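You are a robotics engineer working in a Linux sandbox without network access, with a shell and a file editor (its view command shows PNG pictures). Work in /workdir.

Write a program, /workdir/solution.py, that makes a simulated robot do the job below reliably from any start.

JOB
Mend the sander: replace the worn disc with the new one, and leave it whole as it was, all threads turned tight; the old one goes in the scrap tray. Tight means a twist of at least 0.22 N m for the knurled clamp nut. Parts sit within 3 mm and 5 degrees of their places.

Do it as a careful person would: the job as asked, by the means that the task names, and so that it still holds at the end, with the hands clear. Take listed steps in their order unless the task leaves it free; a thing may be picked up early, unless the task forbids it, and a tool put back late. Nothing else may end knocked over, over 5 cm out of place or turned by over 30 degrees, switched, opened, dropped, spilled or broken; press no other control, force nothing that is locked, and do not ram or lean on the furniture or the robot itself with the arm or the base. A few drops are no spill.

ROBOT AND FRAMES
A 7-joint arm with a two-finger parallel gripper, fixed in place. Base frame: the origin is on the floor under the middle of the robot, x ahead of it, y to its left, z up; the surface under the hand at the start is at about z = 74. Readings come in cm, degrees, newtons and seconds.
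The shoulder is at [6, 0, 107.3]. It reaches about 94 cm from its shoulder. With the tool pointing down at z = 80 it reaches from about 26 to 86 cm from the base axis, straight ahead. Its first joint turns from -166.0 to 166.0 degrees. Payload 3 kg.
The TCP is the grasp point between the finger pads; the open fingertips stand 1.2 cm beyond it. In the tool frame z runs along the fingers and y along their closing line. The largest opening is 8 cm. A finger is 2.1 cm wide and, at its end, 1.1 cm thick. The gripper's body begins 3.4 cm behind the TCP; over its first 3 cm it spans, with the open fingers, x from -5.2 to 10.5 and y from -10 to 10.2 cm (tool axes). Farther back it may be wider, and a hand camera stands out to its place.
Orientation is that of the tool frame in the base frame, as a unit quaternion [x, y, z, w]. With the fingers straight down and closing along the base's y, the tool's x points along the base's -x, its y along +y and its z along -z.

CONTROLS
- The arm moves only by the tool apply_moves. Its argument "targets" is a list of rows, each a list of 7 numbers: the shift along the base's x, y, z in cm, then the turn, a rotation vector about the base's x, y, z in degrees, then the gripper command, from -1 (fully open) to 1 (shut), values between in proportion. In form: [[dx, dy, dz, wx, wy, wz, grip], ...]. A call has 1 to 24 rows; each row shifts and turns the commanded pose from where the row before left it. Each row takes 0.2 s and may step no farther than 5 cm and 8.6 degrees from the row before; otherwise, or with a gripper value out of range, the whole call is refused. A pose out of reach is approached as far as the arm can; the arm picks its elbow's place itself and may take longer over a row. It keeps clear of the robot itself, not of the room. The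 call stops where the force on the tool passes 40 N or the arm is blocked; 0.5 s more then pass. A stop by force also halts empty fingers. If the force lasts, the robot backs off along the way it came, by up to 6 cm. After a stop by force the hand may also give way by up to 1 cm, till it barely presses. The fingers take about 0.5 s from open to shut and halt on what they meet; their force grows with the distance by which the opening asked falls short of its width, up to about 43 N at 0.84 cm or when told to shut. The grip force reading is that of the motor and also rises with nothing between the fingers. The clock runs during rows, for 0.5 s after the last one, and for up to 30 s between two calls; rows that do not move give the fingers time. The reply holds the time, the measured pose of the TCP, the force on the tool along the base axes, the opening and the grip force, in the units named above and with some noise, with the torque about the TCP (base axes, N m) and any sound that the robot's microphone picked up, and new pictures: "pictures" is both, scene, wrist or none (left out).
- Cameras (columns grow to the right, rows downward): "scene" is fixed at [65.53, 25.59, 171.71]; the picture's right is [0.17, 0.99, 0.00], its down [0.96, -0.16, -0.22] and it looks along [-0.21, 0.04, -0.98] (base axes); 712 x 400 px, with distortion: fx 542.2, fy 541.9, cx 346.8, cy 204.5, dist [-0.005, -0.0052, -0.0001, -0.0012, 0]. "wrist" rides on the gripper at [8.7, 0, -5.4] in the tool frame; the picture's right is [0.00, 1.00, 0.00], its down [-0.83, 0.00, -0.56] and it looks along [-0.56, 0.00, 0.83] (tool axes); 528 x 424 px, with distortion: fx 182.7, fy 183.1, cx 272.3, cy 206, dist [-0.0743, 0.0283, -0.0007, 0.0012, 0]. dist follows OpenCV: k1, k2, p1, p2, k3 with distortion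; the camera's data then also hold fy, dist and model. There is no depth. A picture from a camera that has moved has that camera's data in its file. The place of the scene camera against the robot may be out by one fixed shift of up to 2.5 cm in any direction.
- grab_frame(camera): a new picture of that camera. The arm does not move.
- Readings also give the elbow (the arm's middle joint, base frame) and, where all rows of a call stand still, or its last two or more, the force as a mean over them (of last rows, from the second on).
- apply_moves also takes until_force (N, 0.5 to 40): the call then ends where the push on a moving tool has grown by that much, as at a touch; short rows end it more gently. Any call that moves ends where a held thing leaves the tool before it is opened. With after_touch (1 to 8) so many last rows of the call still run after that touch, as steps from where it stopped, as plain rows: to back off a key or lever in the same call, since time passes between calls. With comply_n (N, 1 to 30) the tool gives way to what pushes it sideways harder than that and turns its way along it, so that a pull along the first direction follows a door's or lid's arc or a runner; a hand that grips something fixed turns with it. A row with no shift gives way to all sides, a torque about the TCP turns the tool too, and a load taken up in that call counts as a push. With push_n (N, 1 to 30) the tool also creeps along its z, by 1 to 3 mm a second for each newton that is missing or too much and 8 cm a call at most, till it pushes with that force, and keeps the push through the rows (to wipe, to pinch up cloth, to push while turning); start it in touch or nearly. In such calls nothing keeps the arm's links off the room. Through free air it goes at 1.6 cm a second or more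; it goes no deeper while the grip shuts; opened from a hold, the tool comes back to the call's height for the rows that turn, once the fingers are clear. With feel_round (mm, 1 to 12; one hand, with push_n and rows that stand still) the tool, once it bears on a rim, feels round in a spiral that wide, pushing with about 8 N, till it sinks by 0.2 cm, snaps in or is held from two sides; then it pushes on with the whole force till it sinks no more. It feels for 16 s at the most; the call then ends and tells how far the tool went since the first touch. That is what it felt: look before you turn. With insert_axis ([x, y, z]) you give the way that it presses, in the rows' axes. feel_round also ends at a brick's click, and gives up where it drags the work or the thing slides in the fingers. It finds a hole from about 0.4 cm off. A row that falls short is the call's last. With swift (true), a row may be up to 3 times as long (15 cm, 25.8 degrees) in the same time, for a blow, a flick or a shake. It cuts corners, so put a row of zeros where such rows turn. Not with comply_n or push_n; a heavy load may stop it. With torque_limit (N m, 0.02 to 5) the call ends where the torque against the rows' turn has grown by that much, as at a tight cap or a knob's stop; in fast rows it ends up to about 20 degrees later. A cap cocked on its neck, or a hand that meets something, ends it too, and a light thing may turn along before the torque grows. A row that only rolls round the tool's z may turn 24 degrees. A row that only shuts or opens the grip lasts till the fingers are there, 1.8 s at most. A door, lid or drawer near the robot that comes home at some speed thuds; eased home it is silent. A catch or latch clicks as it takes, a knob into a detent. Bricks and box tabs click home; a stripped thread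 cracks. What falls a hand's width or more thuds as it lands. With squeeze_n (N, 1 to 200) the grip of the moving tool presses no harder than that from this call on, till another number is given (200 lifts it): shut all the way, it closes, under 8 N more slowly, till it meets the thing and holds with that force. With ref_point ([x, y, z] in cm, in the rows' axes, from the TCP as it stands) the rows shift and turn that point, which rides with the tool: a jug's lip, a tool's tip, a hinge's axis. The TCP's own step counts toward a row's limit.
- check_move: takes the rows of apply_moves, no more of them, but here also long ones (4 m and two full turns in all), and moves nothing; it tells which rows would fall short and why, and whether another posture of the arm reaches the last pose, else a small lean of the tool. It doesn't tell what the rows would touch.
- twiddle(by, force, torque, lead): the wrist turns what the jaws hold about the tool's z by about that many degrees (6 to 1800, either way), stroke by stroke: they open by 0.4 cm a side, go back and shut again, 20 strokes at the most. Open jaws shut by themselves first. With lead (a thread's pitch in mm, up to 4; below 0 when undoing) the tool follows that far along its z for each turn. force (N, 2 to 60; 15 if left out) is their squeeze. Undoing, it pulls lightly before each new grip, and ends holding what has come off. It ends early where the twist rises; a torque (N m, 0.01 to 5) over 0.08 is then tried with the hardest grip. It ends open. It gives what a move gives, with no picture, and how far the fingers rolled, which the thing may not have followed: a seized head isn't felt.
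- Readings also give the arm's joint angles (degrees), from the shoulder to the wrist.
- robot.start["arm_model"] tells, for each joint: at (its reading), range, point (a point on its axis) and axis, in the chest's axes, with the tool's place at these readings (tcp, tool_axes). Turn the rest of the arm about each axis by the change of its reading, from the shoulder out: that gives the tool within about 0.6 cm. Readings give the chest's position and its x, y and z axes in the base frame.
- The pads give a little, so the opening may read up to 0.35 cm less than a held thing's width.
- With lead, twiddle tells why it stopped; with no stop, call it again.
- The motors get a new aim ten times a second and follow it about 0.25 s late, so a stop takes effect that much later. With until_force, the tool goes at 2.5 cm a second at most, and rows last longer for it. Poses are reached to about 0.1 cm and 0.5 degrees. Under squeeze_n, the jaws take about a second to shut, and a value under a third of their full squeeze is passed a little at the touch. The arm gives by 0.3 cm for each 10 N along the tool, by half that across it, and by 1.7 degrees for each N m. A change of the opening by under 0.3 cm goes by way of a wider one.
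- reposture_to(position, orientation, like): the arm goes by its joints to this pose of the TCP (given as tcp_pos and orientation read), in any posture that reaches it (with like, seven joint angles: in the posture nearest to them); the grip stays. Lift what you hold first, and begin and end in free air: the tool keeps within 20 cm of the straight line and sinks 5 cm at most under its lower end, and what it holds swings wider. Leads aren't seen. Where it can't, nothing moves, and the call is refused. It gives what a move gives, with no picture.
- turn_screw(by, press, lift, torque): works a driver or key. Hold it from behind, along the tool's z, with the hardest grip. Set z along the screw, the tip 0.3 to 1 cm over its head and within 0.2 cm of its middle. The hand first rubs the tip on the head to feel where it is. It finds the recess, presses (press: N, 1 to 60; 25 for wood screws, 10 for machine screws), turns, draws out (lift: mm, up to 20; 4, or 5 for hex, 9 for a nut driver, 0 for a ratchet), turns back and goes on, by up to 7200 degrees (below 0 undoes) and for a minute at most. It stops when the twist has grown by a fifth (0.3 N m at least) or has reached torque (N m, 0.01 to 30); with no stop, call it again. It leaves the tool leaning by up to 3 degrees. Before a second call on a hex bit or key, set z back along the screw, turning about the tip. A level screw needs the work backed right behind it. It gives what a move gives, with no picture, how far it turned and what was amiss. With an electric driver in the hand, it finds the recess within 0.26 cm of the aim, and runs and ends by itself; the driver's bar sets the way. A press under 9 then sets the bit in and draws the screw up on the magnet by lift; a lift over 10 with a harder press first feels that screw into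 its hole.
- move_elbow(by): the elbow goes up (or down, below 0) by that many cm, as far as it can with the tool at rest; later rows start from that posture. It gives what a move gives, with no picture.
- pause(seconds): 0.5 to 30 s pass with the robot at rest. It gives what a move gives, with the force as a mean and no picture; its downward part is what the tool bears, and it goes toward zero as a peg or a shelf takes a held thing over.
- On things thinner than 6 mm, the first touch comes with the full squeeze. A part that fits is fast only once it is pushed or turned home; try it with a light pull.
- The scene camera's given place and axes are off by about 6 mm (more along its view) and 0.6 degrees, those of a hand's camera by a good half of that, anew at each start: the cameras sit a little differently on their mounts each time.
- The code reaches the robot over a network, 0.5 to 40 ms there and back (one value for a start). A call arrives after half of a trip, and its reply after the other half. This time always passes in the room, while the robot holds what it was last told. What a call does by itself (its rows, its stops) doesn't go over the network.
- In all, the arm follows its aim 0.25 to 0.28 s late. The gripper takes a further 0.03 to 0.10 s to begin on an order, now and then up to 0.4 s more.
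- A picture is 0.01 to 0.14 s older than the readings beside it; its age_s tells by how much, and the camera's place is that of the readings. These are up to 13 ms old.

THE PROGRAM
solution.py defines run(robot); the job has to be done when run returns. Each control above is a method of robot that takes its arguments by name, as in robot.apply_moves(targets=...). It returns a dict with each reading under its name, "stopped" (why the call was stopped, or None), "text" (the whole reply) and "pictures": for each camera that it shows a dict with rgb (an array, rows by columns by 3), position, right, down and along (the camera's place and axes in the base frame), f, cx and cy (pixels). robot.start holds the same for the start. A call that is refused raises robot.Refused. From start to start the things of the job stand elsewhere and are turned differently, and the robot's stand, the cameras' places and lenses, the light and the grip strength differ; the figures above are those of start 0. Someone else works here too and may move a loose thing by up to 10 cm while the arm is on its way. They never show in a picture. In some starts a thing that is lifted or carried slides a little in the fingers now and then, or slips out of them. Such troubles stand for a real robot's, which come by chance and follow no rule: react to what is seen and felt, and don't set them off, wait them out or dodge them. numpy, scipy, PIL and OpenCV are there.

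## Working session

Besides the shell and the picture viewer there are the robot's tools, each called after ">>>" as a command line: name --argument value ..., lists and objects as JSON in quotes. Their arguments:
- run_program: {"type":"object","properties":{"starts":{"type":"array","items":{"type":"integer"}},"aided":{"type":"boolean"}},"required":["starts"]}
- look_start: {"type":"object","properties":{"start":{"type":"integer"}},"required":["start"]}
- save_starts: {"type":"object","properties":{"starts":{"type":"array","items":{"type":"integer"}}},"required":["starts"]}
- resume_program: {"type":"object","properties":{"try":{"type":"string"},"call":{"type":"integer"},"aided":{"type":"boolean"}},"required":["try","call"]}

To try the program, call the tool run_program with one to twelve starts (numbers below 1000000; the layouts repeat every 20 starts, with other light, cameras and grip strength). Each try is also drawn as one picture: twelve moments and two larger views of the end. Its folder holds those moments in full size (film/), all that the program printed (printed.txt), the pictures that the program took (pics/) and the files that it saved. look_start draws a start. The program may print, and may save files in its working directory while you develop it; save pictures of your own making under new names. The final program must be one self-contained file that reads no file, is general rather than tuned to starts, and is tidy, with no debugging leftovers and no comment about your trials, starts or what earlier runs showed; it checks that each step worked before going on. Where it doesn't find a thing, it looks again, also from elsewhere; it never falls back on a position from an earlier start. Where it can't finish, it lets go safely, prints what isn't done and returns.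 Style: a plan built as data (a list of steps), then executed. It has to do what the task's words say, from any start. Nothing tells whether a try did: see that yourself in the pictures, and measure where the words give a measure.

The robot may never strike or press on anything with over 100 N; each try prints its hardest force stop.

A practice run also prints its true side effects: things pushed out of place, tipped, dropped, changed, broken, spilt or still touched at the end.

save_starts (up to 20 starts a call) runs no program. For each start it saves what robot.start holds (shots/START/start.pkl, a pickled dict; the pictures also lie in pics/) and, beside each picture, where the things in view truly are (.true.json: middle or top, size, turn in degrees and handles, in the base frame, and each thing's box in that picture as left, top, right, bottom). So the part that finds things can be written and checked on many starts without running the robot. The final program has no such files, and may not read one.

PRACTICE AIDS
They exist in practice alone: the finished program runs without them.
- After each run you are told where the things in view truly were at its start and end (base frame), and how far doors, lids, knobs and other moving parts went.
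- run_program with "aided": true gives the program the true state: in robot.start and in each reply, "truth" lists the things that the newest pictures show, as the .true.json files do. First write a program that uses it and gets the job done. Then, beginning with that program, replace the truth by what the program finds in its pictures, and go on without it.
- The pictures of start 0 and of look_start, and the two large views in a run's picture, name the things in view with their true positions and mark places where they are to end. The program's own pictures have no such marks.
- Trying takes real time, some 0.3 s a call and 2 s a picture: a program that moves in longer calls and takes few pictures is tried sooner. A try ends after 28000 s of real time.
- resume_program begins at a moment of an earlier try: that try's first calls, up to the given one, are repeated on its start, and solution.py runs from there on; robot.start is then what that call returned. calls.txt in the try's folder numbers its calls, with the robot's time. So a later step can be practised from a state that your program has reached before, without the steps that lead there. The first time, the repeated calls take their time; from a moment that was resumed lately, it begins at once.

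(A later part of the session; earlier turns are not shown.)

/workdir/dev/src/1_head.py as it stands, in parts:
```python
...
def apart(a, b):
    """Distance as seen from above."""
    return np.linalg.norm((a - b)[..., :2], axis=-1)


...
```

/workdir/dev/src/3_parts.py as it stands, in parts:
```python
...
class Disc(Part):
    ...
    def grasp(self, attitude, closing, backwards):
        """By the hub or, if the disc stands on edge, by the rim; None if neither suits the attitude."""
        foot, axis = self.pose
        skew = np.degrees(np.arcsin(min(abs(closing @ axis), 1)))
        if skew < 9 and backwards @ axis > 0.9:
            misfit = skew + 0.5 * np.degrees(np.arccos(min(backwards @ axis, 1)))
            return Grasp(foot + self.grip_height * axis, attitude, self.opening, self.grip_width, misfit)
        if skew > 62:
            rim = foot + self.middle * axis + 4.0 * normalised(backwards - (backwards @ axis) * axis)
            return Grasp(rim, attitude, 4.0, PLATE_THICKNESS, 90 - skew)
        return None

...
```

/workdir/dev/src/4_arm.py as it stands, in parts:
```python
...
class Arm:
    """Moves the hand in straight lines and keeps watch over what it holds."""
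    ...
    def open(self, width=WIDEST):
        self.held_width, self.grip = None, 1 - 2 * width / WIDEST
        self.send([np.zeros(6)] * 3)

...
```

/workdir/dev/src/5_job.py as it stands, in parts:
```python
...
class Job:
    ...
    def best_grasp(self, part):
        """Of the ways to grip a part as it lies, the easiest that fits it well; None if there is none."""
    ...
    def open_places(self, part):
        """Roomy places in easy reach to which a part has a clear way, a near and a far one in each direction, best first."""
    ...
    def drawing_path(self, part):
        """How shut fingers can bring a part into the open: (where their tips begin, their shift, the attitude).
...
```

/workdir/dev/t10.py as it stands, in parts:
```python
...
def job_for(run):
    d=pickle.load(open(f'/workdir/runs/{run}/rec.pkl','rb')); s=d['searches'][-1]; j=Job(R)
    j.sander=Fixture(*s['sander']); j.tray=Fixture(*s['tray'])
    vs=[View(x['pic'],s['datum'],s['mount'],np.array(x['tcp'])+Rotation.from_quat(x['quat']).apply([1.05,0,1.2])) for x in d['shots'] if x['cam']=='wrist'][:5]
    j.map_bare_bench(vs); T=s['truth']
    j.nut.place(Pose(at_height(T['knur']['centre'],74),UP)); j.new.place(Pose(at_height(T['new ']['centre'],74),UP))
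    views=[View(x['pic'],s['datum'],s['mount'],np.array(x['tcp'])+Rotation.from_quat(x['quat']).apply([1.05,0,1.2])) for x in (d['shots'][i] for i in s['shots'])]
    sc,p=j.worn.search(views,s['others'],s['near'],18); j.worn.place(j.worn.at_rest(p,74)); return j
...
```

```bash
cd /workdir; sed -n 1,330p dev/src/5_job.py
```

```text
# ---------------------------------------------------------------- the job

Load = namedtuple("Load", "part pose square")  # the pose is in the tool's frame
Sighting = namedtuple("Sighting", "score pose middle views")


class Job:
    def __init__(self, robot):
        self.arm = Arm(robot)
        self.survey = self.sander = self.tray = self.bare_bench = self.bench_outline = self.load = None
        self.random = np.random.default_rng(0)  # to vary a choice from one attempt to the next
        self.nut = Nut()
        self.worn = Disc("worn disc", label_colour="brown", rim_colour="brown")
        self.new = Disc("new disc", label_colour="green", rim_colour="dark")

    # ------------------------------------------------------------ what stands where

    def on_axis(self, z):
        return at_height(self.sander.centre, z)

    def sander_shapes(self):
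        """The sander's dark parts, each as points of a convex body."""
        foot, heading = self.on_axis(BENCH), self.sander.heading
        return [cylinder(Pose(foot, UP), BODY_RADIUS, np.arange(1.0, 8.1)),
                cylinder(Pose(foot, UP), 2.6, (SEAT - BENCH,), 12),
                cylinder(Pose(foot + 4.5 * UP, direction(heading)), 1.0, np.arange(3.5, 7.6), 6),
                cylinder(Pose(foot + 8.0 * UP, direction(heading - 90)), 0.8, np.arange(3.0, 6.1), 6)]

    def others(self, part):
        return self.sander_shapes() + [other.surface(other.pose) for other in (self.nut, self.worn, self.new)
                                       if other is not part and other.pose]

    def obstacles(self, part):
        side = 2 * BASE_HALF_WIDTH
        return np.concatenate(self.others(part) + [
            np.linspace(self.on_axis(SEAT), self.on_axis(SPINDLE_TIP), 5), rectangle(self.sander, side, side, BASE_TOP, 12),
            *(rectangle(self.tray, TRAY_WIDTH, TRAY_LENGTH, z, 16) for z in np.arange(TRAY_RIM, BENCH, -1.5))])

    def inland(self, point):
        """How far a point lies inside the edges of the bench."""
        return cv2.pointPolygonTest(self.bench_outline, (float(point[0]), float(point[1])), True)

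    def on_spindle(self, pose):
        return apart(pose.foot, self.sander.centre) < 0.5 and tilt(pose.axis) < 12

    def in_tray(self, part):
        points = part.surface(part.pose)
        return outside(points, self.tray, TRAY_WIDTH, TRAY_LENGTH).max() < 0.8 and points[:, 2].max() < TRAY_RIM + 0.5

    # ------------------------------------------------------------ looking

    def rise(self, z=TRAVEL):
        """Draws the hand back along its fingers, gently at first, and then up to a height."""
        arm = self.arm
        attitude, way = arm.attitude, z - arm.position[2]
        if way < 0.5:
            return
        backwards = attitude.backwards()
        goal = arm.position + min(way, 8.0) * backwards
        if all(arm.feel(min(z - arm.position[2], 3.0) * backwards, force=15, step=0.4) for _ in range(4)):
            raise Setback("the hand is caught on something")
        if tilt(backwards) > 5:
            arm.approach(goal, attitude, step=2.5)
        arm.move(arm.within_reach(at_height(goal, z), backwards), attitude, step=2.5)

    def stand_clear(self):
        self.rise()
        self.arm.unwind()

    def look_round(self, place, standpoints):
        """Pictures of a place from all sides."""
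        arm, views = self.arm, []
        height, outward = TRAVEL + 5.4 - np.clip(place[2], BENCH + 3, NUT_TOP), arm.outward(place)
        for turn, slant in sorted(standpoints, reverse=bool(arm.attitude.yaw > outward + 45)):
            short = (height * np.tan(np.radians(slant)) - 8.7) * direction(outward + turn)
            self.stand_clear()
            arm.approach(arm.within_reach(at_height(place, TRAVEL) - short), upright(outward + turn))
            views.append(arm.view())
        return views

    def overview(self, place):
        self.stand_clear()
        outward = self.arm.outward(place)
        self.arm.move(self.arm.within_reach(at_height(place, TRAVEL + 11) - 6 * direction(outward)), upright(outward))
        return self.arm.view()

    def sight(self, part, place):
        views = self.look_round(place, STANDPOINTS)
        score, pose = part.search(views, self.others(part), place, 18)
        middle = pose.foot + part.middle * pose.axis
        return Sighting(score * (self.inland(middle) > -6), pose, middle, views)

    def locate(self, part):
        """Looks for a part where it was last seen, then all over the bench round the sander.

        What is seen off to one side is looked at again, and has to show in the same place.
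        """
        rings = [self.on_axis(BENCH) + radius * direction(self.sander.heading + np.arange(0, 360, 60)) for radius in (18, 38)]
        places = [place for ring in rings for place in sorted(ring, key=lambda point: apart(point, part.last_seen))
                  if self.inland(place) > -3]
        for place in [part.last_seen, self.on_axis(NUT_TOP), *places]:
            found = self.sight(part, place)
            if found.score >= part.glimpse_score and np.linalg.norm(found.middle - place) >= 6:
                again = self.sight(part, found.middle)
                if again.score >= part.least_score or np.linalg.norm(again.middle - found.middle) > 1.5:
                    found = again
            if found.score >= part.least_score:
                self.tray, pose = fit_tray(found.views, self.tray.centre) or self.tray, found.pose
                floor = TRAY_FLOOR if outside(found.middle, self.tray, TRAY_WIDTH, TRAY_LENGTH) < 0 else BENCH
                return part.place(Pose(self.on_axis(pose.foot[2]), UP) if self.on_spindle(pose) else part.at_rest(pose, floor))
        raise Impasse(f"the {part.name} is not to be seen")

    def look_again(self, part):
        view = self.arm.view()
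        pose = part.confirm(view, self.others(part))
        if pose is None:
            part.pose = None
            raise Setback(f"the {part.name} is not where it was")
        if not self.on_spindle(part.pose):
            part.place(pose)
        return view

    # ------------------------------------------------------------ picking up and laying down

    def ease(self, position, attitude, opening, obstacles, finger_room):
        """How well a pose suits the hand, by its room and its lean; -inf if it does not fit or is out of reach."""
        axes = attitude.rotation().as_matrix()
        backwards = -axes[:, 2]
        if not all(self.arm.reaches(position + way * backwards, backwards) for way in (0, 14)):
            return -np.inf
        body, fingers = clearance(position, axes, opening, obstacles)
        if body < 0.2 or fingers < finger_room or self.arm.forearm_room(position, backwards, obstacles) < 2:
            return -np.inf
        return (min(body, 2.5) + 2 * min(fingers, 0.25) + min(fingers, 1.5) - np.sqrt(tilt(backwards)) / 2.5
                - abs(attitude.yaw - self.arm.outward(position) - np.mean(YAW_RANGE)) / 300)

    def best_grasp(self, part):
        """Of the ways to grip a part as it lies, the easiest that fits it well; None if there is none."""
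        foot, axis = part.pose
        obstacles = self.obstacles(part)
        obstacles = obstacles[np.linalg.norm(np.cross(obstacles - foot, axis), axis=1) > 1.0]
        lowest = TRAY_RIM - 3.1 if self.in_tray(part) else BENCH  # keeps the hand's body above the rim
        best, best_merit = None, -np.inf
        for attitude in attitudes(self.arm.yaws(foot, 10), 8):
            axes = attitude.rotation().as_matrix()
            grasp = part.grasp(attitude, axes[:, 1], -axes[:, 2])
            if grasp is None:
                continue
            grasp.position[2] = max(grasp.position[2], lowest)
            merit = self.ease(grasp.position, attitude, grasp.opening, obstacles, -0.2) - grasp.misfit / 8
            if merit > best_merit:
                best, best_merit = grasp, merit
        return best

    def turning_path(self, disc, place):
        """The poses by which to turn over a disc lying at a place, from the side with the most room; or None."""
        arm, obstacles, centre = self.arm, self.obstacles(disc), at_height(place, BENCH)
        nearer = centre - direction(arm.outward(centre)) * max(apart(centre, arm.shoulder) - 70, 0)
        best, best_merit = None, -np.inf
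        for yaw, side in ((yaw, side) for yaw in arm.yaws(centre, 10) for side in (-1, 1)):
            ahead = direction(yaw + side * 90)
            path = [(place + way * ahead + height * UP, Attitude(yaw, 0.0, side * roll))
                    for place, stage in ((centre, SCOOPING), (nearer, TIPPING)) for way, height, roll in stage]
            hand = min(min(clearance(point + 0.3 * UP, way.rotation().as_matrix(), WIDEST, obstacles)) for point, way in path)
            room = min(apart(obstacles, place + 3 * ahead).min() for place in (centre, nearer)) - DISC_RADIUS
            reach = min(arm.slack(point, way.backwards()) for point, way in path)
            merit = min(room, 2) + min(reach, 8) / 4 + min(self.inland(centre + 8 * ahead), 8) / 4 + self.random.random()
            if hand > 0.3 and merit > best_merit and all(
                    arm.reaches(point, way.backwards()) and arm.forearm_room(point, way.backwards(), obstacles) > 2
                    for point, way in path):
                best, best_merit = path, merit
        return best

    def turn_over(self, disc, path):
        """Rights a disc that lies on its hub: one finger lifts its rim up to the other, and the hand rolls it over."""
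        arm, (beside, attitude), disc.pose = self.arm, path[0], None
        self.stand_clear()
        arm.grip = -1.0
        arm.move(at_height(beside, TRAVEL), attitude)
        arm.move(beside + 3.5 * UP, attitude, step=2.5)
        arm.feel(-4.1 * UP, force=3)
        error = (arm.position[2] + 0.1 - beside[2]) * UP
        if error[2] > 0.5:
            raise Setback(f"the fingers met something beside the {disc.name}")
        for index, (point, attitude) in enumerate(path):
            if index == len(SCOOPING):
                arm.shut(PLATE_THICKNESS)
            if arm.send(arm.rows_to(point + error, attitude, 0.5) + [np.zeros(6)], until_force=8):
                raise Setback(f"the {disc.name} does not give way")
        arm.open()

    def open_places(self, part):
        """Roomy places in easy reach to which a part has a clear way, a near and a far one in each direction, best first."""
        arm, obstacles, start, best = self.arm, self.obstacles(part), part.last_seen, {}
        for place, room in self.bare_bench:
            distance = apart(place, start)
            if not 4 < distance < 24:
                continue
            gaps = apart(np.linspace(start, place, 12)[:, None], obstacles).min(axis=1)
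            squeeze = min(gaps[0], part.radius + 0.5) - min(gaps.min(), part.radius + 0.5)
            margin = min(self.inland(place), arm.slack(place + 2 * UP) + 10, apart(place, arm.shoulder) - 25, 20)
            merit = min(room, gaps[-1], 14) + margin / 2 - distance / 4 - 4 * squeeze + self.random.random()
            sector = bearing(place - start) // 15, distance > 12
            if squeeze < 2 and self.inland(place) > part.radius + 3:
                best[sector] = max(best.get(sector, (-np.inf,)), (merit, *place))
        places = [np.array(place) for _, *place in sorted(best.values(), reverse=True)]
        return sorted(places, key=lambda place: part.must_be_turned() and not self.turning_path(part, place))

    def drawing_path(self, part):
        """How shut fingers can bring a part into the open: (where their tips begin, their shift, the attitude).

        They press on the part if it lies flat, and push it from behind if not.
        """
        (foot, axis), points, obstacles = part.pose, part.surface(part.pose), self.obstacles(part)
        for place in self.open_places(part):
            shift = at_height(place - part.last_seen, 0)
            ahead = normalised(shift)
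            if part.lies_flat():
                tips, near = foot + part.height * axis * (axis[2] > 0) - 0.2 * part.radius * ahead, obstacles
            else:
                behind = ((part.last_seen - points) @ ahead).max() + 3.0
                tips, near, shift = part.last_seen - behind * ahead - 0.1 * UP, np.r_[obstacles, points], shift + 2.0 * ahead
            way = [(tips, FINGERTIP, near), (tips, FINGERTIP + 2.5, near)]
            way += [(point, FINGERTIP, obstacles) for point in np.linspace(tips + shift, tips, 8, endpoint=False)]
            yaws, best, best_ease = self.arm.yaws(tips + shift / 2, 30)[:-1], None, -np.inf
            for attitude in attitudes(yaws + (bearing(ahead) - yaws[0]) % 30, 8):
                eases = (self.ease(point + back * attitude.backwards(), attitude, 0.0, things, 0.8) for point, back, things in way)
                eases = list(takewhile(lambda ease: ease > best_ease, eases))
                if len(eases) == len(way):
                    best, best_ease = attitude, min(eases)
            if best:
                return tips, shift, best
        return None

    def draw_out(self, part):
        arm, flat = self.arm, part.lies_flat()
        path, part.pose = not self.in_tray(part) and self.drawing_path(part), None
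        if not path:
            raise Impasse(f"the {part.name} lies so that the hand cannot get at it")
        tips, shift, attitude = path
        backwards = attitude.backwards()
        self.stand_clear()
        arm.grip = 1.0
        arm.move(at_height(tips + 10 * backwards, max(tips[2] + 10, TRAVEL)), attitude)
        for back in (10, FINGERTIP + 4):
            arm.move(tips + back * backwards, attitude, step=3.0)
        if arm.feel(-(5 if flat else 4) * backwards, force=2) != flat:
            raise Setback(f"the {part.name} does not lie as it seemed to")
        arm.send(arm.rows_to(arm.position + shift, attitude, 0.9), until_force=20, **({"push_n": 3} if flat else {}))
        part.last_seen = arm.position + (0 if flat else part.radius + 1) * normalised(shift)

    def make_grippable(self, part):
        """The way to grip a part, after turning it over or drawing it into the open if need be."""
        for _ in range(4):
            grasp = self.best_grasp(part)
            if grasp:
                return grasp
            path = part.must_be_turned() and part.lies_flat() and self.turning_path(part, part.last_seen)
            if path:
                self.turn_over(part, path)
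            else:
                self.draw_out(part)
            self.locate(part)
        raise Impasse(f"the {part.name} lies so that the hand cannot grip it")

    def pick_up(self, part):
        """Grips a part, looking twice more on the way to it in case it has been moved."""
        arm = self.arm
        if part.pose is None:
            self.locate(part)
        if part is self.nut and self.on_spindle(part.pose):
            return self.unscrew()
        grasp = self.make_grippable(part)
        offset, backwards = grasp.position - part.pose.foot, grasp.attitude.backwards()
        self.stand_clear()
        arm.grip = 1 - 2 * grasp.opening / WIDEST
        above = grasp.position + min(10.0, max(TRAVEL - grasp.position[2], 7.0)) * backwards
        arm.move(at_height(above, max(above[2], TRAVEL)), grasp.attitude)
        views = [self.look_again(part)]
        arm.move(part.pose.foot + offset + 6.0 * backwards, grasp.attitude, step=3.0)
        views.append(self.look_again(part))
        level = tilt(part.pose.axis) == 0
        if level and not self.on_spindle(part.pose):
            part.place(Pose(fit_circles(views, part.pose.foot, part.circles())[0], UP))
        pose, part.pose = part.pose, None
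        goal = pose.foot + offset
        arm.move(goal + 4.0 * backwards, grasp.attitude)
        if not arm.feel(goal + 0.2 * backwards - arm.position, force=4, step=0.4):
            arm.settle(goal, grasp.attitude)
        elif np.linalg.norm(goal - arm.position) < 1.2:
            arm.feel(0.25 * backwards, force=8)
            level = False
        else:
            raise Setback(f"the fingers met something above the {part.name}")
        arm.shut(grasp.width)
        self.take_load(part, pose, square=level and tilt(backwards) < 1)

    def take_load(self, part, pose, square):
        in_tool = self.arm.rotation.inv().apply([pose.foot - self.arm.position, pose.axis])
        self.load, part.pose = Load(part, Pose(*in_tool), square), None

    def carried(self, attitude):
        """For the held part at an attitude: its middle from the TCP, and how far it hangs below the TCP."""
        part, pose = self.load.part, Pose(*attitude.rotation().apply(self.load.pose))
        return pose.foot + part.middle * pose.axis, -part.surface(pose)[:, 2].min()

    def carry_to(self, place, attitude):
        """Brings the held part's middle over a place, passing low over the things on the way."""
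        arm, obstacles = self.arm, self.obstacles(self.load.part)
        ways = (arm.attitude, upright(0), attitude)
        middles, hangs = zip(*map(self.carried, ways))
        spread = self.load.part.radius + max(np.hypot(*middle[:2]) for middle in middles) + 1.5
        lowest = max(TRAY_RIM + 2.0 + max(hangs),
                     obstacles[:, 2].max() + 1.0 + max(body_depth(way.rotation().as_matrix()) for way in ways))

        def heights(points):
            gaps = np.maximum(apart(points[..., None, :], obstacles) - spread, 0)
            return np.maximum((obstacles[:, 2] - 2 * gaps).max(axis=-1) + 2.0 + max(hangs), lowest)

        goal = place - middles[-1]
        self.rise(heights(arm.position))
        arm.move(at_height(goal, heights(goal)), attitude, step=2.0, heights=heights)

    def lay_down(self, place, yaw, floor, rim):
        """Lowers the held part until it touches the floor or the hand is down at the rim, and lets go."""
        arm, (part, pose, _) = self.arm, self.load
        attitude = righted(pose.axis, yaw)
        middle, hang = self.carried(attitude)
        hand_limit = rim + body_depth(attitude.rotation().as_matrix())
        self.carry_to(place, attitude)
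```

```bash
cd /workdir; sed -n 330,660p dev/src/5_job.py
```

```text
        self.carry_to(place, attitude)
        arm.move(at_height(place - middle, max(max(floor + 3.5, rim + 0.5) + hang, hand_limit + 1)), attitude, step=2.5)
        lowest = max(floor + hang - 0.8, hand_limit)
        touched = arm.feel((lowest - arm.position[2]) * UP, force=3)
        if arm.position[2] > max(floor + hang, hand_limit) + MOST_SLIDE or not (touched or lowest == hand_limit):
            self.bare_bench = [spot for spot in self.bare_bench if apart(spot[0], place) > 9]
            self.rise()
            self.tray = fit_tray([arm.view()], self.tray.centre) or self.tray
            raise Setback(f"the place for the {part.name} is not free")
        part.place(Pose(at_height(arm.position + middle, floor), UP))
        if attitude != upright(yaw):
            part.pose = None
        self.load = None
        arm.open(part.opening)
        self.rise()

    def map_bare_bench(self, views):
        """Notes, for places round the sander, how far the bench is bare and unbroken about them."""
        places = grid(self.on_axis(BENCH), 40, 0.5)
        slopes = [np.hypot(*np.gradient(np.log(view.sample(view.light, places, np.nan) + 0.05))) for view in views]
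        bare = np.sum([slope < 0.03 for slope in slopes], axis=0) > np.sum([slope >= 0.03 for slope in slopes], axis=0)
        room = cv2.distanceTransform(bare.astype(np.uint8), cv2.DIST_L2, 5) * 0.5
        labels = cv2.connectedComponents((room > 1.5).astype(np.uint8))[1]
        room[~np.isin(labels, labels[outside(places, self.sander, 2 * BASE_HALF_WIDTH, 2 * BASE_HALF_WIDTH) < 4])] = 0
        self.bench_outline = cv2.convexHull(places[room > 1.5][:, :2].astype(np.float32))
        self.bare_bench = list(zip(places[::4, ::4].reshape(-1, 3), room[::4, ::4].ravel()))

    def free_spot(self):
        """A bare patch for the held part, in easy reach, far from the edges and with room for the hand: (place, yaw)."""
        arm, (part, pose, _) = self.arm, self.load
        obstacles = self.obstacles(part)
        leaning = righted(pose.axis, 0) != upright(0)
        best, best_merit = None, -np.inf
        for place, room in self.bare_bench:
            distance = apart(place, self.sander.centre)
            room = min(room, apart(obstacles, place).min()) - part.radius
            if room < 1.0 or distance > 30 or arm.slack(place + 2 * UP) < 3 or apart(place, arm.shoulder) < 32:
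                continue
            margin = min(self.inland(place), arm.slack(place + 2 * UP) + 12, 25)
            for yaw in arm.yaws(place, 20):
                attitude = righted(pose.axis, yaw)
                position = place + self.carried(attitude)[1] * UP
                ways = [attitude, Attitude(yaw, PITCH_RANGE[0], 0.0)] if leaning else [attitude]
                body = min(clearance(position + UP, way.rotation().as_matrix(), WIDEST, obstacles)[0] for way in ways)
                merit = min(room, 7) + min(body, 3) + (margin - distance) / 2.5 - abs(yaw - arm.attitude.yaw) / 200
                if body > 1.5 and merit > best_merit and all(arm.reaches(position + back * way.backwards(), way.backwards())
                                                             for way in ways for back in (0, 10)):
                    best, best_merit = (place, yaw), merit
        if best is None:
            raise Setback("there is no free spot on the bench")
        return best

    def put_away(self):
        """Lays the held part down: the worn disc in the tray, any other on the bench."""
        if self.load.part is not self.worn:
            return self.lay_down(*self.free_spot(), floor=BENCH, rim=BENCH)
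        least_yaw = self.arm.outward(self.tray.centre) - 45
        lengthwise = least_yaw + (self.tray.heading + 90 - least_yaw) % 180
        self.lay_down(self.tray.centre, lengthwise, floor=TRAY_FLOOR, rim=TRAY_RIM + 1.0)
        self.worn.pose = None

    def grip_squarely(self, part):
        """Ends holding a part upright and in the middle of the fingers, laying it aside first if need be."""
        for _ in range(6):
            self.pick_up(part)
            if self.load.square:
                return
            self.put_away()
        raise Setback(f"the {part.name} cannot be gripped squarely")

    def make_safe(self):
        """Empties the hand, without dropping anything, and lifts it clear."""
        arm = self.arm
        try:
            if self.load and arm.held_width:
                self.put_away()
        except (Setback, arm.robot.Refused):
            if self.load and arm.held_width:
                arm.feel((BENCH - arm.position[2]) * UP, force=3, step=0.4)
        finally:
            if self.load:
                self.load.part.last_seen, self.load.part.fallen = arm.position, True
            self.load = None
            arm.open(min(WIDEST, max(arm.reading["grip_width"] + 1.5, 3.0)))
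            self.stand_clear()

    # ------------------------------------------------------------ the nut on its thread

    def touch_nut(self):
        """The height of the top of the nut on the spindle, felt with shut fingers."""
        arm = self.arm
        attitude = upright(np.clip(arm.attitude.yaw, *arm.yaws(self.sander.centre, 20)[[1, -2]]))
        if arm.held_width:
            arm.open(self.nut.opening)
        self.rise(NUT_TOP + FINGERTIP + 2.0)
        arm.move(self.on_axis(arm.position[2]), attitude)
        arm.grip = 1.0
        arm.move(self.on_axis(NUT_TOP + FINGERTIP + 2.0), attitude, step=1.0)
        if not arm.feel(-3.5 * UP, force=2, step=0.1):
            self.nut.pose = None
            raise Setback("the nut is not to be felt on the spindle")
        top = arm.position[2] - FINGERTIP
        arm.move(arm.position + 1.5 * UP, attitude)
        return top

    def grip_on_spindle(self, top, turn):
        """Grips the nut, given the height of its top, with the wrist turned that far from the outward direction."""
        arm, goal = self.arm, self.on_axis(top - NUT_HEIGHT + NUT_GRIP_ON_SPINDLE)
        attitude = upright(arm.outward(goal) + turn)
        arm.open(self.nut.opening)
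        if arm.position[2] > goal[2] + 0.5:
            arm.move(self.on_axis(arm.position[2]), attitude)
        arm.move(goal, attitude, step=1.0)
        arm.settle(goal, attitude, tolerance=0.08)
        arm.shut(self.nut.grip_width)

    def thread_holds(self):
        """Tries the gripped nut with a light pull."""
        return self.arm.feel(0.6 * UP, force=5)

    def unscrew(self):
        """Undoes the nut half a turn at a time until it comes away in the hand."""
        arm, top = self.arm, self.touch_nut()
        for _ in range(24):
            self.grip_on_spindle(top, -45)
            if arm.screw(180, 20, torque_limit=1.0):
                raise Setback("the nut does not turn")
            top = min(top + LEAD / 2, SPINDLE_TIP + NUT_HEIGHT)
            if not self.thread_holds():
                return self.take_load(self.nut, Pose(arm.position - NUT_GRIP_ON_SPINDLE * UP, UP), square=True)
        raise Setback("the nut does not come off")

    def start_thread(self):
        """Sets the held nut on the spindle's tip and turns it until the thread has it."""
        arm = self.arm
        attitude = upright(arm.outward(self.sander.centre) + 135)
        self.carry_to(self.sander.centre, attitude)
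        for _ in range(3):
            arm.move(self.on_axis(SPINDLE_TIP + self.nut.grip_height + 1.5), attitude)
            arm.settle(self.on_axis(arm.position[2]), attitude)
            if not arm.feel(-2.4 * UP, force=3, step=0.1):
                raise Setback("the nut missed the spindle")
            arm.screw(-180, 12, torque_limit=SNUG)
            if self.thread_holds():
                self.load = None
                return self.nut.place(Pose(self.on_axis(SPINDLE_TIP), UP))
        raise Setback("the thread does not take the nut")

    def run_down(self, top):
        """Turns the nut on half a turn at a time until it resists."""
        for _ in range(24):
            self.grip_on_spindle(max(top, NUT_TOP), 135)
            if self.arm.screw(-180, 8, torque_limit=SNUG):
                return
            top -= LEAD / 2

    # ------------------------------------------------------------ the steps

    def find_the_sander(self):
        arm = self.arm
        for sweep in (None, 0, 40, 80, 40, 0, -40, -80):
            if sweep is not None:
                arm.move(at_height(arm.shoulder + 45 * direction(float(sweep)), TRAVEL + 19), upright(sweep))
            for camera in ("scene", "wrist"):
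                score, place = match_rings(arm.view(camera), SANDER_PATTERN, arm.shoulder + [20, 0, 0], 80)
                if score < 0.3:
                    continue
                view = self.overview(place)
                score, place = match_rings(view, SANDER_PATTERN, place, 10)
                if score >= 0.3:
                    self.sander, self.survey = Fixture(place, 0.0), view
                    return
        raise Impasse("the sander is not to be seen")

    def measure_the_sander(self):
        """Finds the spindle's axis and height, and with them the hand camera's true place."""
        arm = self.arm
        views = self.look_round(self.on_axis(NUT_TOP), STANDPOINTS[::2])
        matches = [match_rings(view, SANDER_PATTERN, self.sander.centre, 5) for view in views]
        if min(score for score, _ in matches) < 0.2:
            raise Setback("the sander does not show from all sides")
        self.sander = Fixture(np.mean([place for _, place in matches], axis=0), 0.0)
        arm.datum += self.touch_nut() - NUT_TOP
        views.append(self.survey)
        for view in views:
            view.datum = arm.datum
            view.remount(np.zeros(6))
        centre, arm.mount = fit_circles(views, self.sander.centre, SANDER_CIRCLES, calibrate=True)
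        self.sander = Fixture(centre, sander_heading(views, centre))
        self.map_bare_bench(views)
        for turn in (45, -45):
            # The fixed nut draws the closing fingers on to its axis.
            self.grip_on_spindle(NUT_TOP, turn)
            closing = direction(arm.attitude.yaw + 90)
            centre = centre + closing * (closing @ (arm.position - centre))
        self.sander = Fixture(centre, self.sander.heading)
        self.nut.place(Pose(self.on_axis(NUT_SEAT), UP))
        self.worn.place(Pose(self.on_axis(SEAT), UP))
        arm.open(self.nut.opening)

    def find_tray_and_disc(self):
        sides = self.sander.centre + 22 * direction(self.sander.heading + np.array([0, 180, 90, -90]))
        for side in [None, *sides]:
            view = self.survey if side is None else self.overview(side)
            self.tray = self.tray or fit_tray([view], self.sander.centre)
            score, place = match_rings(view, NEW_DISC_PATTERN, self.sander.centre, 45)
            if score > 0.5:
                self.new.place(Pose(at_height(place, BENCH), UP))
            if self.tray and self.new.pose:
                return
        raise Impasse("the new disc is not to be seen" if self.tray else "the scrap tray is not to be seen")

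    def take_off_the_nut(self):
        self.pick_up(self.nut)
        self.put_away()

    def scrap_the_worn_disc(self):
        """Should the disc fall into the tray, it is taken up and set down again, provided that its hub is on top."""
        if self.worn.pose is None:
            self.locate(self.worn)
        if not self.in_tray(self.worn) or (self.worn.fallen and not self.worn.must_be_turned()):
            self.worn.fallen = False
            self.pick_up(self.worn)
            self.put_away()
            self.locate(self.worn)
        if not self.in_tray(self.worn):
            raise Setback("the worn disc does not lie in the tray")

    def fit_the_new_disc(self):
        arm = self.arm
        self.grip_squarely(self.new)
        attitude = upright(np.clip(arm.attitude.yaw, *arm.yaws(self.sander.centre, 20)[[1, -2]]))
        self.carry_to(self.sander.centre, attitude)
        arm.settle(self.on_axis(arm.position[2]), attitude)
        seated = SEAT + self.new.grip_height
        arm.feel((seated - 0.6 - arm.position[2]) * UP, force=5, step=0.2)
        if arm.position[2] > seated + 0.3:
            arm.send([np.zeros(6)] * 6, push_n=8, feel_round=3)
        if arm.position[2] > seated + MOST_SLIDE:
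            raise Setback("the new disc does not go over the spindle")
        self.load = None
        self.new.place(Pose(self.on_axis(SEAT), UP))
        arm.open()
        self.rise()
        centre, _ = fit_circles([self.look_again(self.new)], self.new.pose.foot, self.new.circles())
        if apart(centre, self.sander.centre) > 0.3:
            self.new.pose = None
            raise Setback("the new disc does not sit on its flange")

    def screw_on_the_nut(self):
        self.grip_squarely(self.nut)
        self.start_thread()
        top = self.touch_nut()
        while top > NUT_TOP + 0.15:
            self.run_down(top)
            before, top = top, self.touch_nut()
            if top > before - LEAD / 2:
                raise Setback("the nut stopped before it was down on the disc")
        self.nut.place(Pose(self.on_axis(NUT_SEAT), UP))

    def tighten_the_nut(self):
        """Turns in small steps until the nut has twice withstood the twist with the hand at rest."""
        arm = self.arm
        idle, proofs = arm.twist(), 0
        self.grip_on_spindle(NUT_TOP, 160)
        for _ in range(150):
            if arm.screw(-1.5, 1.5):
                break
            proofs += arm.reading["ft_torque"][2] - idle >= TIGHT and arm.twist() - idle >= TIGHT
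            if proofs == 2:
                return arm.open(self.nut.opening)
        raise Setback("the nut is not tight yet")

    def withdraw(self):
        score, _ = match_rings(self.overview(self.sander.centre), MENDED_PATTERN, self.sander.centre, 1)
        if score < 0.15:
            raise Setback("the new disc and the nut are not to be seen on the sander")


PLAN = [
    ("find the sander", Job.find_the_sander),
    ("measure the sander", Job.measure_the_sander),
    ("find the scrap tray and the new disc", Job.find_tray_and_disc),
    ("take off the clamp nut and lay it on the bench", Job.take_off_the_nut),
    ("put the worn disc into the scrap tray", Job.scrap_the_worn_disc),
    ("fit the new disc", Job.fit_the_new_disc),
    ("screw the clamp nut on", Job.screw_on_the_nut),
    ("tighten the clamp nut", Job.tighten_the_nut),
    ("take the hand away and look the sander over", Job.withdraw),
]


def perform(job, title, action):
    """Tries one step until it has worked; tells whether it has."""
    attempts = ATTEMPTS
    while attempts > 0:
        try:
            action(job)
            return True
        except (Setback, job.arm.robot.Refused) as setback:
            print(f"While trying to {title}: {setback}.")
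            attempts -= 4 if isinstance(setback, Impasse) else 1
        try:
            job.make_safe()
        except (Setback, job.arm.robot.Refused) as setback:
            print(f"While freeing the hand: {setback}.")
    return False


def run(robot):
    job = Job(robot)
    for index, (title, action) in enumerate(PLAN):
        if not perform(job, title, action):
            print("Not done: " + "; ".join(title for title, _ in PLAN[index:]) + ".")
            return
    print("Done: the new disc is on, the nut is tight and the worn disc is in the scrap tray.")
```

```bash
cd /workdir; cat dev/t10.py; cat dev/wrap.py; cat runs/061_start121/printed.txt | tail -40
```

```text
# offline: drawing_path for given poses
import sys,time,pickle,numpy as np
sys.path.insert(0,'/workdir'); exec(''.join(open(f'/workdir/dev/src/{f}').read() for f in '1_head.py 2_view.py 3_parts.py 4_arm.py 5_job.py'.split()))
np.set_printoptions(precision=1,suppress=True)
class R: start={'chest position':[0,0,107.3],'tcp_pos':[30,30,110],'orientation':[0,1,0,0],'joint angles':[0]*7}
def job_for(run):
    d=pickle.load(open(f'/workdir/runs/{run}/rec.pkl','rb')); s=d['searches'][-1]; j=Job(R)
    j.sander=Fixture(*s['sander']); j.tray=Fixture(*s['tray'])
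    vs=[View(x['pic'],s['datum'],s['mount'],np.array(x['tcp'])+Rotation.from_quat(x['quat']).apply([1.05,0,1.2])) for x in d['shots'] if x['cam']=='wrist'][:5]
    j.map_bare_bench(vs); T=s['truth']
    j.nut.place(Pose(at_height(T['knur']['centre'],74),UP)); j.new.place(Pose(at_height(T['new ']['centre'],74),UP))
    views=[View(x['pic'],s['datum'],s['mount'],np.array(x['tcp'])+Rotation.from_quat(x['quat']).apply([1.05,0,1.2])) for x in (d['shots'][i] for i in s['shots'])]
    sc,p=j.worn.search(views,s['others'],s['near'],18); j.worn.place(j.worn.at_rest(p,74)); return j
if __name__=='__main__':
  for run in sys.argv[1:]:
    j=job_for(run); t=time.process_time(); pl=j.open_places(j.worn); t1=time.process_time()
    print(run,'disc',j.worn.last_seen,'tilt %.0f'%tilt(j.worn.pose.axis),'tray',j.tray.centre,'%.0f'%j.tray.heading,'places',len(pl),'%.1fs'%(t1-t)); print('  ',j.drawing_path(j.worn),'%.1fs'%(time.process_time()-t1))


# ======== dev wrapper ========
import pickle,sys,traceback,time,os,random as _random
np.set_printoptions(precision=2,suppress=True,linewidth=200)
_LOG=[];_SHOTS=[];_T={};_S={'depth':0,'job':None,'searches':[]}
def _log(*a): _LOG.append('  '*_S['depth']+' '.join(str(x) for x in a))
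class _Proxy:
    def __init__(s,r): s.r=r; s.start=r.start; s.Refused=r.Refused; s.last=r.start; s.drop=None; s.n=0
    def upd(s,l):
        s.n+=1
        if 'joint angles' in l: _S['j']=np.maximum(_S.get('j',0),np.abs(l['joint angles']))
        for t in l.get('truth',[]): _T[t['name'][:4]]=t
    def apply_moves(s,targets,**k):
        if s.drop is not None and targets[0][6]==1 and 'until_force' not in k and 'torque_limit' not in k:
            p=np.array(s.last['tcp_pos']); rows=np.array(targets); q=p+np.cumsum(rows[:,:3],axis=0)
            hit=[i for i in range(len(q)) if s.drop(q[i])]
            if hit:
                i=hit[0]; s.drop=None; rows[i:,6]=-.35; rows=rows[:i+2].tolist()+[[0,0,1.5,0,0,0,-.35]]*3+[[0]*6+[1]]*3
                s.r.apply_moves(targets=rows[:24]); l=s.r.apply_moves(targets=[[0]*6+[1]]*3); _log('DROP at',q[i],l['tcp_pos']); s.last=l; s.upd(l); return l
        l=s.r.apply_moves(targets=targets,**k); s.last=l; s.upd(l)
        if l['stopped'] or 'heard' in l['text']: _log('#%d'%s.n,'t',l['clock'],l['tcp_pos'],'w',l['grip_width'],'F',l['force'],'T',l['ft_torque'][2],(l['stopped'] or '')[:50 if 'changed' in (l['stopped'] or '') else 200],[x for x in l['text'].split('\n') if 'heard' in x])
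        return l
    def grab_frame(s,camera):
        l=s.r.grab_frame(camera=camera); s.upd(l)
        _SHOTS.append(dict(cam=camera,pic=l['pictures'][camera],tcp=s.last['tcp_pos'],quat=s.last['orientation'],truth=l.get('truth',[]),n=s.n)); return l
    def reposture_to(s,**k):
        a=s.last['joint angles']; l=s.r.reposture_to(**k); s.last=l; s.upd(l); _log('REPOSTURE',a,'->',l['joint angles'],l['stopped'],'t',l['clock']); return l
    def __getattr__(s,k): return getattr(s.r,k)
def _fmt(x):
    if isinstance(x,Part): return x.name
    if isinstance(x,Pose): return 'Pose(%s tilt %.0f az %.0f)'%(x.foot,tilt(x.axis),bearing(x.axis))
    if isinstance(x,tuple): return '('+','.join(_fmt(y) for y in x)+')'
    if isinstance(x,(View,list)): return '.'
    if isinstance(x,(float,np.floating)): return '%.2f'%x
    return str(x)
def _truth(name):
    t=_T.get({'clamp nut':'knur'}.get(name,name[:4])); return 'TRUE %s tilt %s'%(t['centre'],t['tilt']) if t and 'centre' in t else ''
def _wrap(cls,name):
    f=getattr(cls,name)
    def g(s,*a,**k):
        i=len(_LOG); _log(name,*map(_fmt,a),'#%d t %.0f'%(_S['px'].n,_S['px'].last['clock'])); _S['depth']+=1
        if name=='search':
            j=_S['job']; _S['searches'].append(dict(part=s.name,shots=list(range(len(_SHOTS)-len(a[0]),len(_SHOTS))),others=a[1],near=a[2],mount=j.arm.mount,datum=j.arm.datum,sander=tuple(j.sander),tray=tuple(j.tray),truth=dict(_T)))
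        if name=='carry_to' and 'HOOK' in globals(): HOOK(s,*a)
        try:
            r=f(s,*a,**k)
            if r is not None: _LOG[i]+=' -> '+_fmt(r)
            if name in('search','confirm'):
                q=r[1] if name=='search' else r
                _LOG[i]+=' centre %s '%(q and q.foot+q.axis*s.height/2)+_truth(s.name)
            if name=='take_load': _LOG[i]+=' w %.2f f %.0f '%(s.arm.held_width,s.arm.reading['grasp_force'])+_truth(a[0].name)
            return r
        except Setback as e: _LOG[i]+=' !! %s'%e; raise
        finally: _S['depth']-=1
    setattr(cls,name,g)
for _n in 'draw_out drawing_path turn_over locate best_grasp pick_up take_load carry_to lay_down free_spot make_safe touch_nut unscrew start_thread'.split(): _wrap(Job,_n)
for _n in('search','confirm'): _wrap(Part,_n)
_wrap(Arm,'twist')
_ft=fit_tray
def fit_tray(v,n):
    r=_ft(v,n); _log('fit_tray',len(v),n,'->',r and (r.centre,round(r.heading,1))); return r
_perform=perform
def perform(job,title,action):
    _S['job']=job; _log('==',title,'#%d'%_S['px'].n); r=_perform(job,title,action)
    _log('max joints',_S.pop('j',None))
    if 'tray and' in title: _log('sander',job.sander,'tray',job.tray,'mount',job.arm.mount,'datum',job.arm.datum,_truth('worn'))
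    return r
_run=run
def run(robot):
    _S['px']=_Proxy(robot)
    try: _run(_S['px'])
    except Exception as e: _log(traceback.format_exc()); print('CRASH',repr(e))
    finally:
        open('log.txt','w').write('\n'.join(_LOG)+'\n')
        pickle.dump(dict(shots=_SHOTS,searches=_S['searches']),open('rec.pkl','wb'))
H 6.3 -> at 9.3 3.6 z 78.0 tilt 38 T1.8 | no draw | no draw | no draw STUCK at 9.3 3.6 z 78.0 tilt 38 ['the worn disc lies so that t', 'the worn disc lies so that t', 'the worn disc lies so that t']
Done: the new disc is on, the nut is tight and the worn disc is in the scrap tray.
```

```bash
cd /workdir; cat > dev/t11.py <<'EOF'
import sys; sys.argv=sys.argv[:1]
exec(open('/workdir/dev/t10.py').read().split("if __name__")[0])
j=job_for('061_start121')
print('disc',j.worn.last_seen,'axis',j.worn.pose.axis,'sander',j.sander,'tray',j.tray,'r',apart(j.worn.last_seen,j.arm.shoulder))
print('grasp',j.best_grasp(j.worn))
print('places',len(j.open_places(j.worn)))
print('draw',j.drawing_path(j.worn))
Arm.forearm_room=lambda s,*a:9
print('no forearm: grasp',j.best_grasp(j.worn))
print('draw',j.drawing_path(j.worn))
EOF
python dev/t11.py; ls runs/061_start121 runs/061_start121/film | head -40
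```

```text
disc [61.  42.7 77.4] axis [0.6 0.1 0.8] sander Fixture(centre=array([52.3, 46.7,  0. ]), heading=np.float64(316.0)) tray Fixture(centre=array([66.6, 30.9, 74. ]), heading=np.float64(134.13686455137235)) r 69.67250544452581
grasp None
places 48
draw None
no forearm: grasp None
draw None
runs/061_start121:
calls.txt
film
film.png
log.txt
pics
printed.txt
rec.pkl
solution.py

runs/061_start121/film:
00_0s.png
01_18s.png
02_36s.png
03_63s.png
04_80s.png
05_103s.png
06_124s.png
07_164s.png
08_201s.png
09_249s.png
10_301s.png
11_379s.png
```

View /workdir/runs/061_start121/film.png

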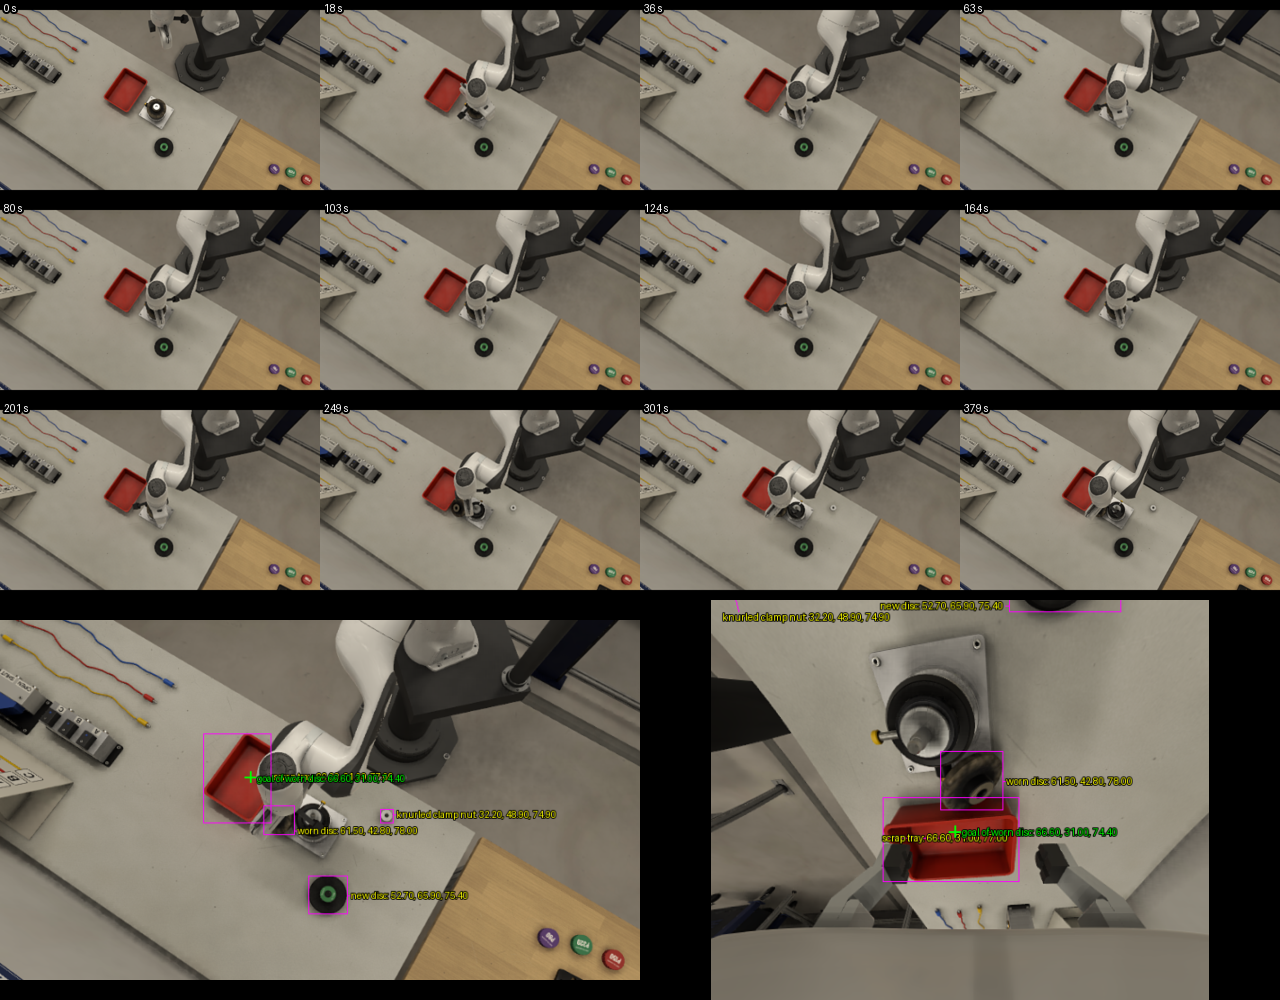

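```bash
cd /workdir; cp -r dev/src dev/src_bak_061; cat dev/ed.py; cat dev/x19.py; python - <<'EOF'
import re
p='/workdir/dev/src/3_parts.py'
s=open(p).read()
old='''        if skew < 9 and backwards @ axis > 0.9:
            misfit = skew + 0.5 * np.degrees(np.arccos(min(backwards @ axis, 1)))
'''
new='''        slant = np.degrees(np.arccos(np.clip(backwards @ axis, -1, 1)))
        if skew < 9 and slant < 42:
            misfit = skew + 0.5 * slant + 5 * max(slant - 26, 0)
'''
assert old in s
open(p,'w').write(s.replace(old,new))
EOF
python dev/t11.py
```

```text
def sub(f,a,b):
    s=open(f).read(); assert a in s,(f,a); open(f,'w').write(s.replace(a,b))
def between(f,a,b,new):
    s=open(f).read(); i=s.index(a); j=s.index(b,i) if b else len(s); open(f,'w').write(s[:i]+new+s[j:])

MODES='HHHS'
def _see(k='worn'):
    _S['px'].grab_frame('wrist'); t=_T[k]; j=_S['job']; c=np.array(t['centre'],float)-j.on_axis(0); h=j.sander.heading
    return 'at %.1f %.1f z %.1f tilt %s'%(c@direction(h),c@direction(h+90),c[2],t['tilt'])
def _tr():
    return ' T%.1f'%apart(np.array(_T['scra']['centre']),_S['job'].on_axis(0)+20*direction(_S['job'].sander.heading))
def _get(job):
    for _ in range(4):
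        job.pick_up(job.worn)
        if tilt(job.arm.rotation.apply(job.load.pose.axis))<10 and tilt(job.arm.attitude.backwards())<2: return
        job.put_away()
    raise Setback('not square')
import builtins
_out=[]
_do=Job.draw_out
def _draw(job,part):
    a=_see(); _t0=time.process_time()
    try: _do(job,part); job.rise(); _out.append(_out.pop()+' | drawn to '+_see()[3:]+_tr()) if _out else None
    except Setback as e: _out.append(_out.pop()+' | no draw') if _out else None; raise
Job.draw_out=_draw
def _trial(job):
    arm=job.arm; h=job.sander.heading; fw,sd=direction(h),direction(h+90)
    for k in range(12):
        said=[]; pr=builtins.print; builtins.print=lambda s,*a: said.append(s.split(': ')[-1][:28])
        ok=perform(job,'get',_get); builtins.print=pr
        if _out: print(_out.pop(),'OK' if ok else 'STUCK '+_see(),said if said else '')
        if not ok or k==7 or float(_tr()[2:])>2.5: break
        try:
            m=_random.choice(MODES); att=upright(h+90-360*(h>180)); hang=job.carried(att)[1]
            tc=job.tray.centre
            if m=='H': d=_random.uniform(2,8); p=job.on_axis(89.2-2*max(d-6.5,0))+d*fw
            if m=='L': d=_random.uniform(10,18); p=job.on_axis(81.5)+d*fw
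            if m in 'SB': d=_random.uniform(1,9); p=job.on_axis(89.2-2*max(d-6.5,0))+d*(sd if m=='S' else direction(h+_random.uniform(110,190)))
            if m=='C':
                d=_random.uniform(5,14); p=at_height(tc,81.5)+d*normalised(10*sd-7.5*fw)
            job.carry_to(p,att); arm.move(p-at_height(job.carried(att)[0],0)+hang*UP,att,step=2.5)
            arm.open(6); job.load=None; arm.send([np.zeros(6)]*3); job.worn.last_seen=arm.position; job.rise()
            _out.append('%s %.1f -> %s'%(m,d,_see()+_tr()))
        except Setback as e:
            job.make_safe()
PLAN[4:]=[('trial',_trial)]
disc [61.  42.7 77.4] axis [0.6 0.1 0.8] sander Fixture(centre=array([52.3, 46.7,  0. ]), heading=np.float64(316.0)) tray Fixture(centre=array([66.6, 30.9, 74. ]), heading=np.float64(134.13686455137235)) r 69.67250544452581
grasp Grasp(position=array([62.3, 43. , 79.1]), attitude=Attitude(yaw=np.float64(172.95851611745107), pitch=np.float64(-8.0), roll=np.int64(8)), opening=7.0, width=4.4, misfit=np.float64(28.59486845826051))
places 48
draw None
no forearm: grasp Grasp(position=array([62.3, 43. , 79.1]), attitude=Attitude(yaw=np.float64(172.95851611745107), pitch=np.float64(-8.0), roll=np.int64(8)), opening=7.0, width=4.4, misfit=np.float64(28.59486845826051))
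draw None
```

```bash
cd /workdir; grep -l "rec.pkl\|resume" dev/x*.py; tail -30 runs/061_start121/log.txt; tail -3 runs/061_start121/calls.txt; grep -n "sander Fix" runs/061_start121/log.txt; cat dev/x18.py | head -40
```

```text
dev/x7.py
max joints [ 23.5  37.1  27.  102.   20.2  53.2  34.6]
carry_to [56.87 42.31 89.2 ] (46.00,0.00,0.00) #117 t 233
== get #126
pick_up worn disc #126 t 244 !! the worn disc lies so that the hand cannot get at it
  locate worn disc #126 t 244
    search . . [56.94 42.3  91.98] 18 #140 t 259 -> (0.84,Pose([60.66 42.69 76.96] tilt 38 az 9)) centre [61.51 42.83 78.07] TRUE [61.5, 42.8, 78.0] tilt 38
    search . . [61.01 42.75 77.42] 18 #154 t 275 -> (0.62,Pose([60.67 42.67 76.96] tilt 37 az 10)) centre [61.51 42.81 78.07] TRUE [61.5, 42.8, 78.0] tilt 38
    fit_tray 7 [65.99 31.75 74.  ] -> (array([66.69, 30.78, 74.  ]), np.float64(134.4))
  best_grasp worn disc #154 t 275
  draw_out worn disc #155 t 275 !! the worn disc lies so that the hand cannot get at it
    drawing_path worn disc #155 t 275
make_safe #155 t 275
pick_up worn disc #156 t 301 !! the worn disc lies so that the hand cannot get at it
  locate worn disc #156 t 301
    search . . [61.02 42.73 77.42] 18 #170 t 313 -> (0.62,Pose([60.67 42.73 76.93] tilt 38 az 10)) centre [61.51 42.88 78.04] TRUE [61.5, 42.8, 78.0] tilt 38
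    fit_tray 7 [66.69 30.78 74.  ] -> (array([66.64, 30.87, 74.  ]), np.float64(134.1))
  best_grasp worn disc #170 t 313
  draw_out worn disc #171 t 313 !! the worn disc lies so that the hand cannot get at it
    drawing_path worn disc #171 t 313
make_safe #171 t 313
pick_up worn disc #172 t 340 !! the worn disc lies so that the hand cannot get at it
  locate worn disc #172 t 340
    search . . [61.02 42.79 77.39] 18 #186 t 352 -> (0.62,Pose([60.69 42.66 76.91] tilt 38 az 10)) centre [61.53 42.81 78.02] TRUE [61.5, 42.8, 78.0] tilt 38
    fit_tray 7 [66.64 30.87 74.  ] -> (array([66.69, 30.79, 74.  ]), np.float64(134.5))
  best_grasp worn disc #186 t 352
  draw_out worn disc #187 t 352 !! the worn disc lies so that the hand cannot get at it
    drawing_path worn disc #187 t 352
make_safe #187 t 352
max joints [ 37.8  55.1  48.6 110.1  33.9  70.7 163.9]
max joints None
187 356.6 s grab_frame
188 379.2 s apply_moves
189 379.2 s grab_frame
10:sander Fixture(centre=array([52.33, 46.69,  0.  ]), heading=np.float64(316.0)) tray Fixture(centre=array([65.99, 31.75, 74.  ]), heading=np.float64(133.66840429820485)) mount [-0.42 -0.1  -0.35  0.37 -0.19 -0.04] datum 0.009999999999990905 TRUE [52.3, 46.7, 84.8] tilt 0

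MODES='HHLLSC'
def _see(k='worn'):
    _S['px'].grab_frame('wrist'); t=_T[k]; j=_S['job']; c=np.array(t['centre'],float)-j.on_axis(0); h=j.sander.heading
    return 'at %.1f %.1f z %.1f tilt %s'%(c@direction(h),c@direction(h+90),c[2],t['tilt'])
def _get(job):
    for _ in range(4):
        job.pick_up(job.worn)
        if tilt(job.arm.rotation.apply(job.load.pose.axis))<10 and tilt(job.arm.attitude.backwards())<2: return
        job.put_away()
    raise Setback('not square')
import builtins
_out=[]
def _trial(job):
    arm=job.arm; h=job.sander.heading; fw,sd=direction(h),direction(h+90)
    for k in range(12):
        said=[]; pr=builtins.print; builtins.print=lambda s,*a: said.append(s.split(': ')[-1][:28])
        ok=perform(job,'get',_get); builtins.print=pr
        if _out: print(_out.pop(),'OK' if ok else 'STUCK '+_see(),said if said else '')
        if not ok or k==11: break
        try:
            m=_random.choice(MODES); att=upright(job.yaw_at_tray()); hang=job.carried(att)[1]
            tc=job.tray.centre
            if m=='H': d=_random.uniform(1,18); p=job.on_axis(89.2)+d*fw
            if m=='L': d=_random.uniform(10,18); p=job.on_axis(81.5)+d*fw
            if m=='S': d=_random.uniform(1,10); p=job.on_axis(89.2)+d*sd
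            if m=='C':
                d=_random.uniform(5,14); p=at_height(tc,81.5)+d*normalised(10*sd-7.5*fw)
            job.carry_to(p,att); arm.move(p-at_height(job.carried(att)[0],0)+hang*UP,att,step=2.5)
            arm.open(6); job.load=None; arm.send([np.zeros(6)]*3); job.worn.last_seen=arm.position; job.rise()
            _out.append('%s %.1f -> %s'%(m,d,_see()))
        except Setback as e:
            job.make_safe()
PLAN[4:]=[('trial',_trial)]
```

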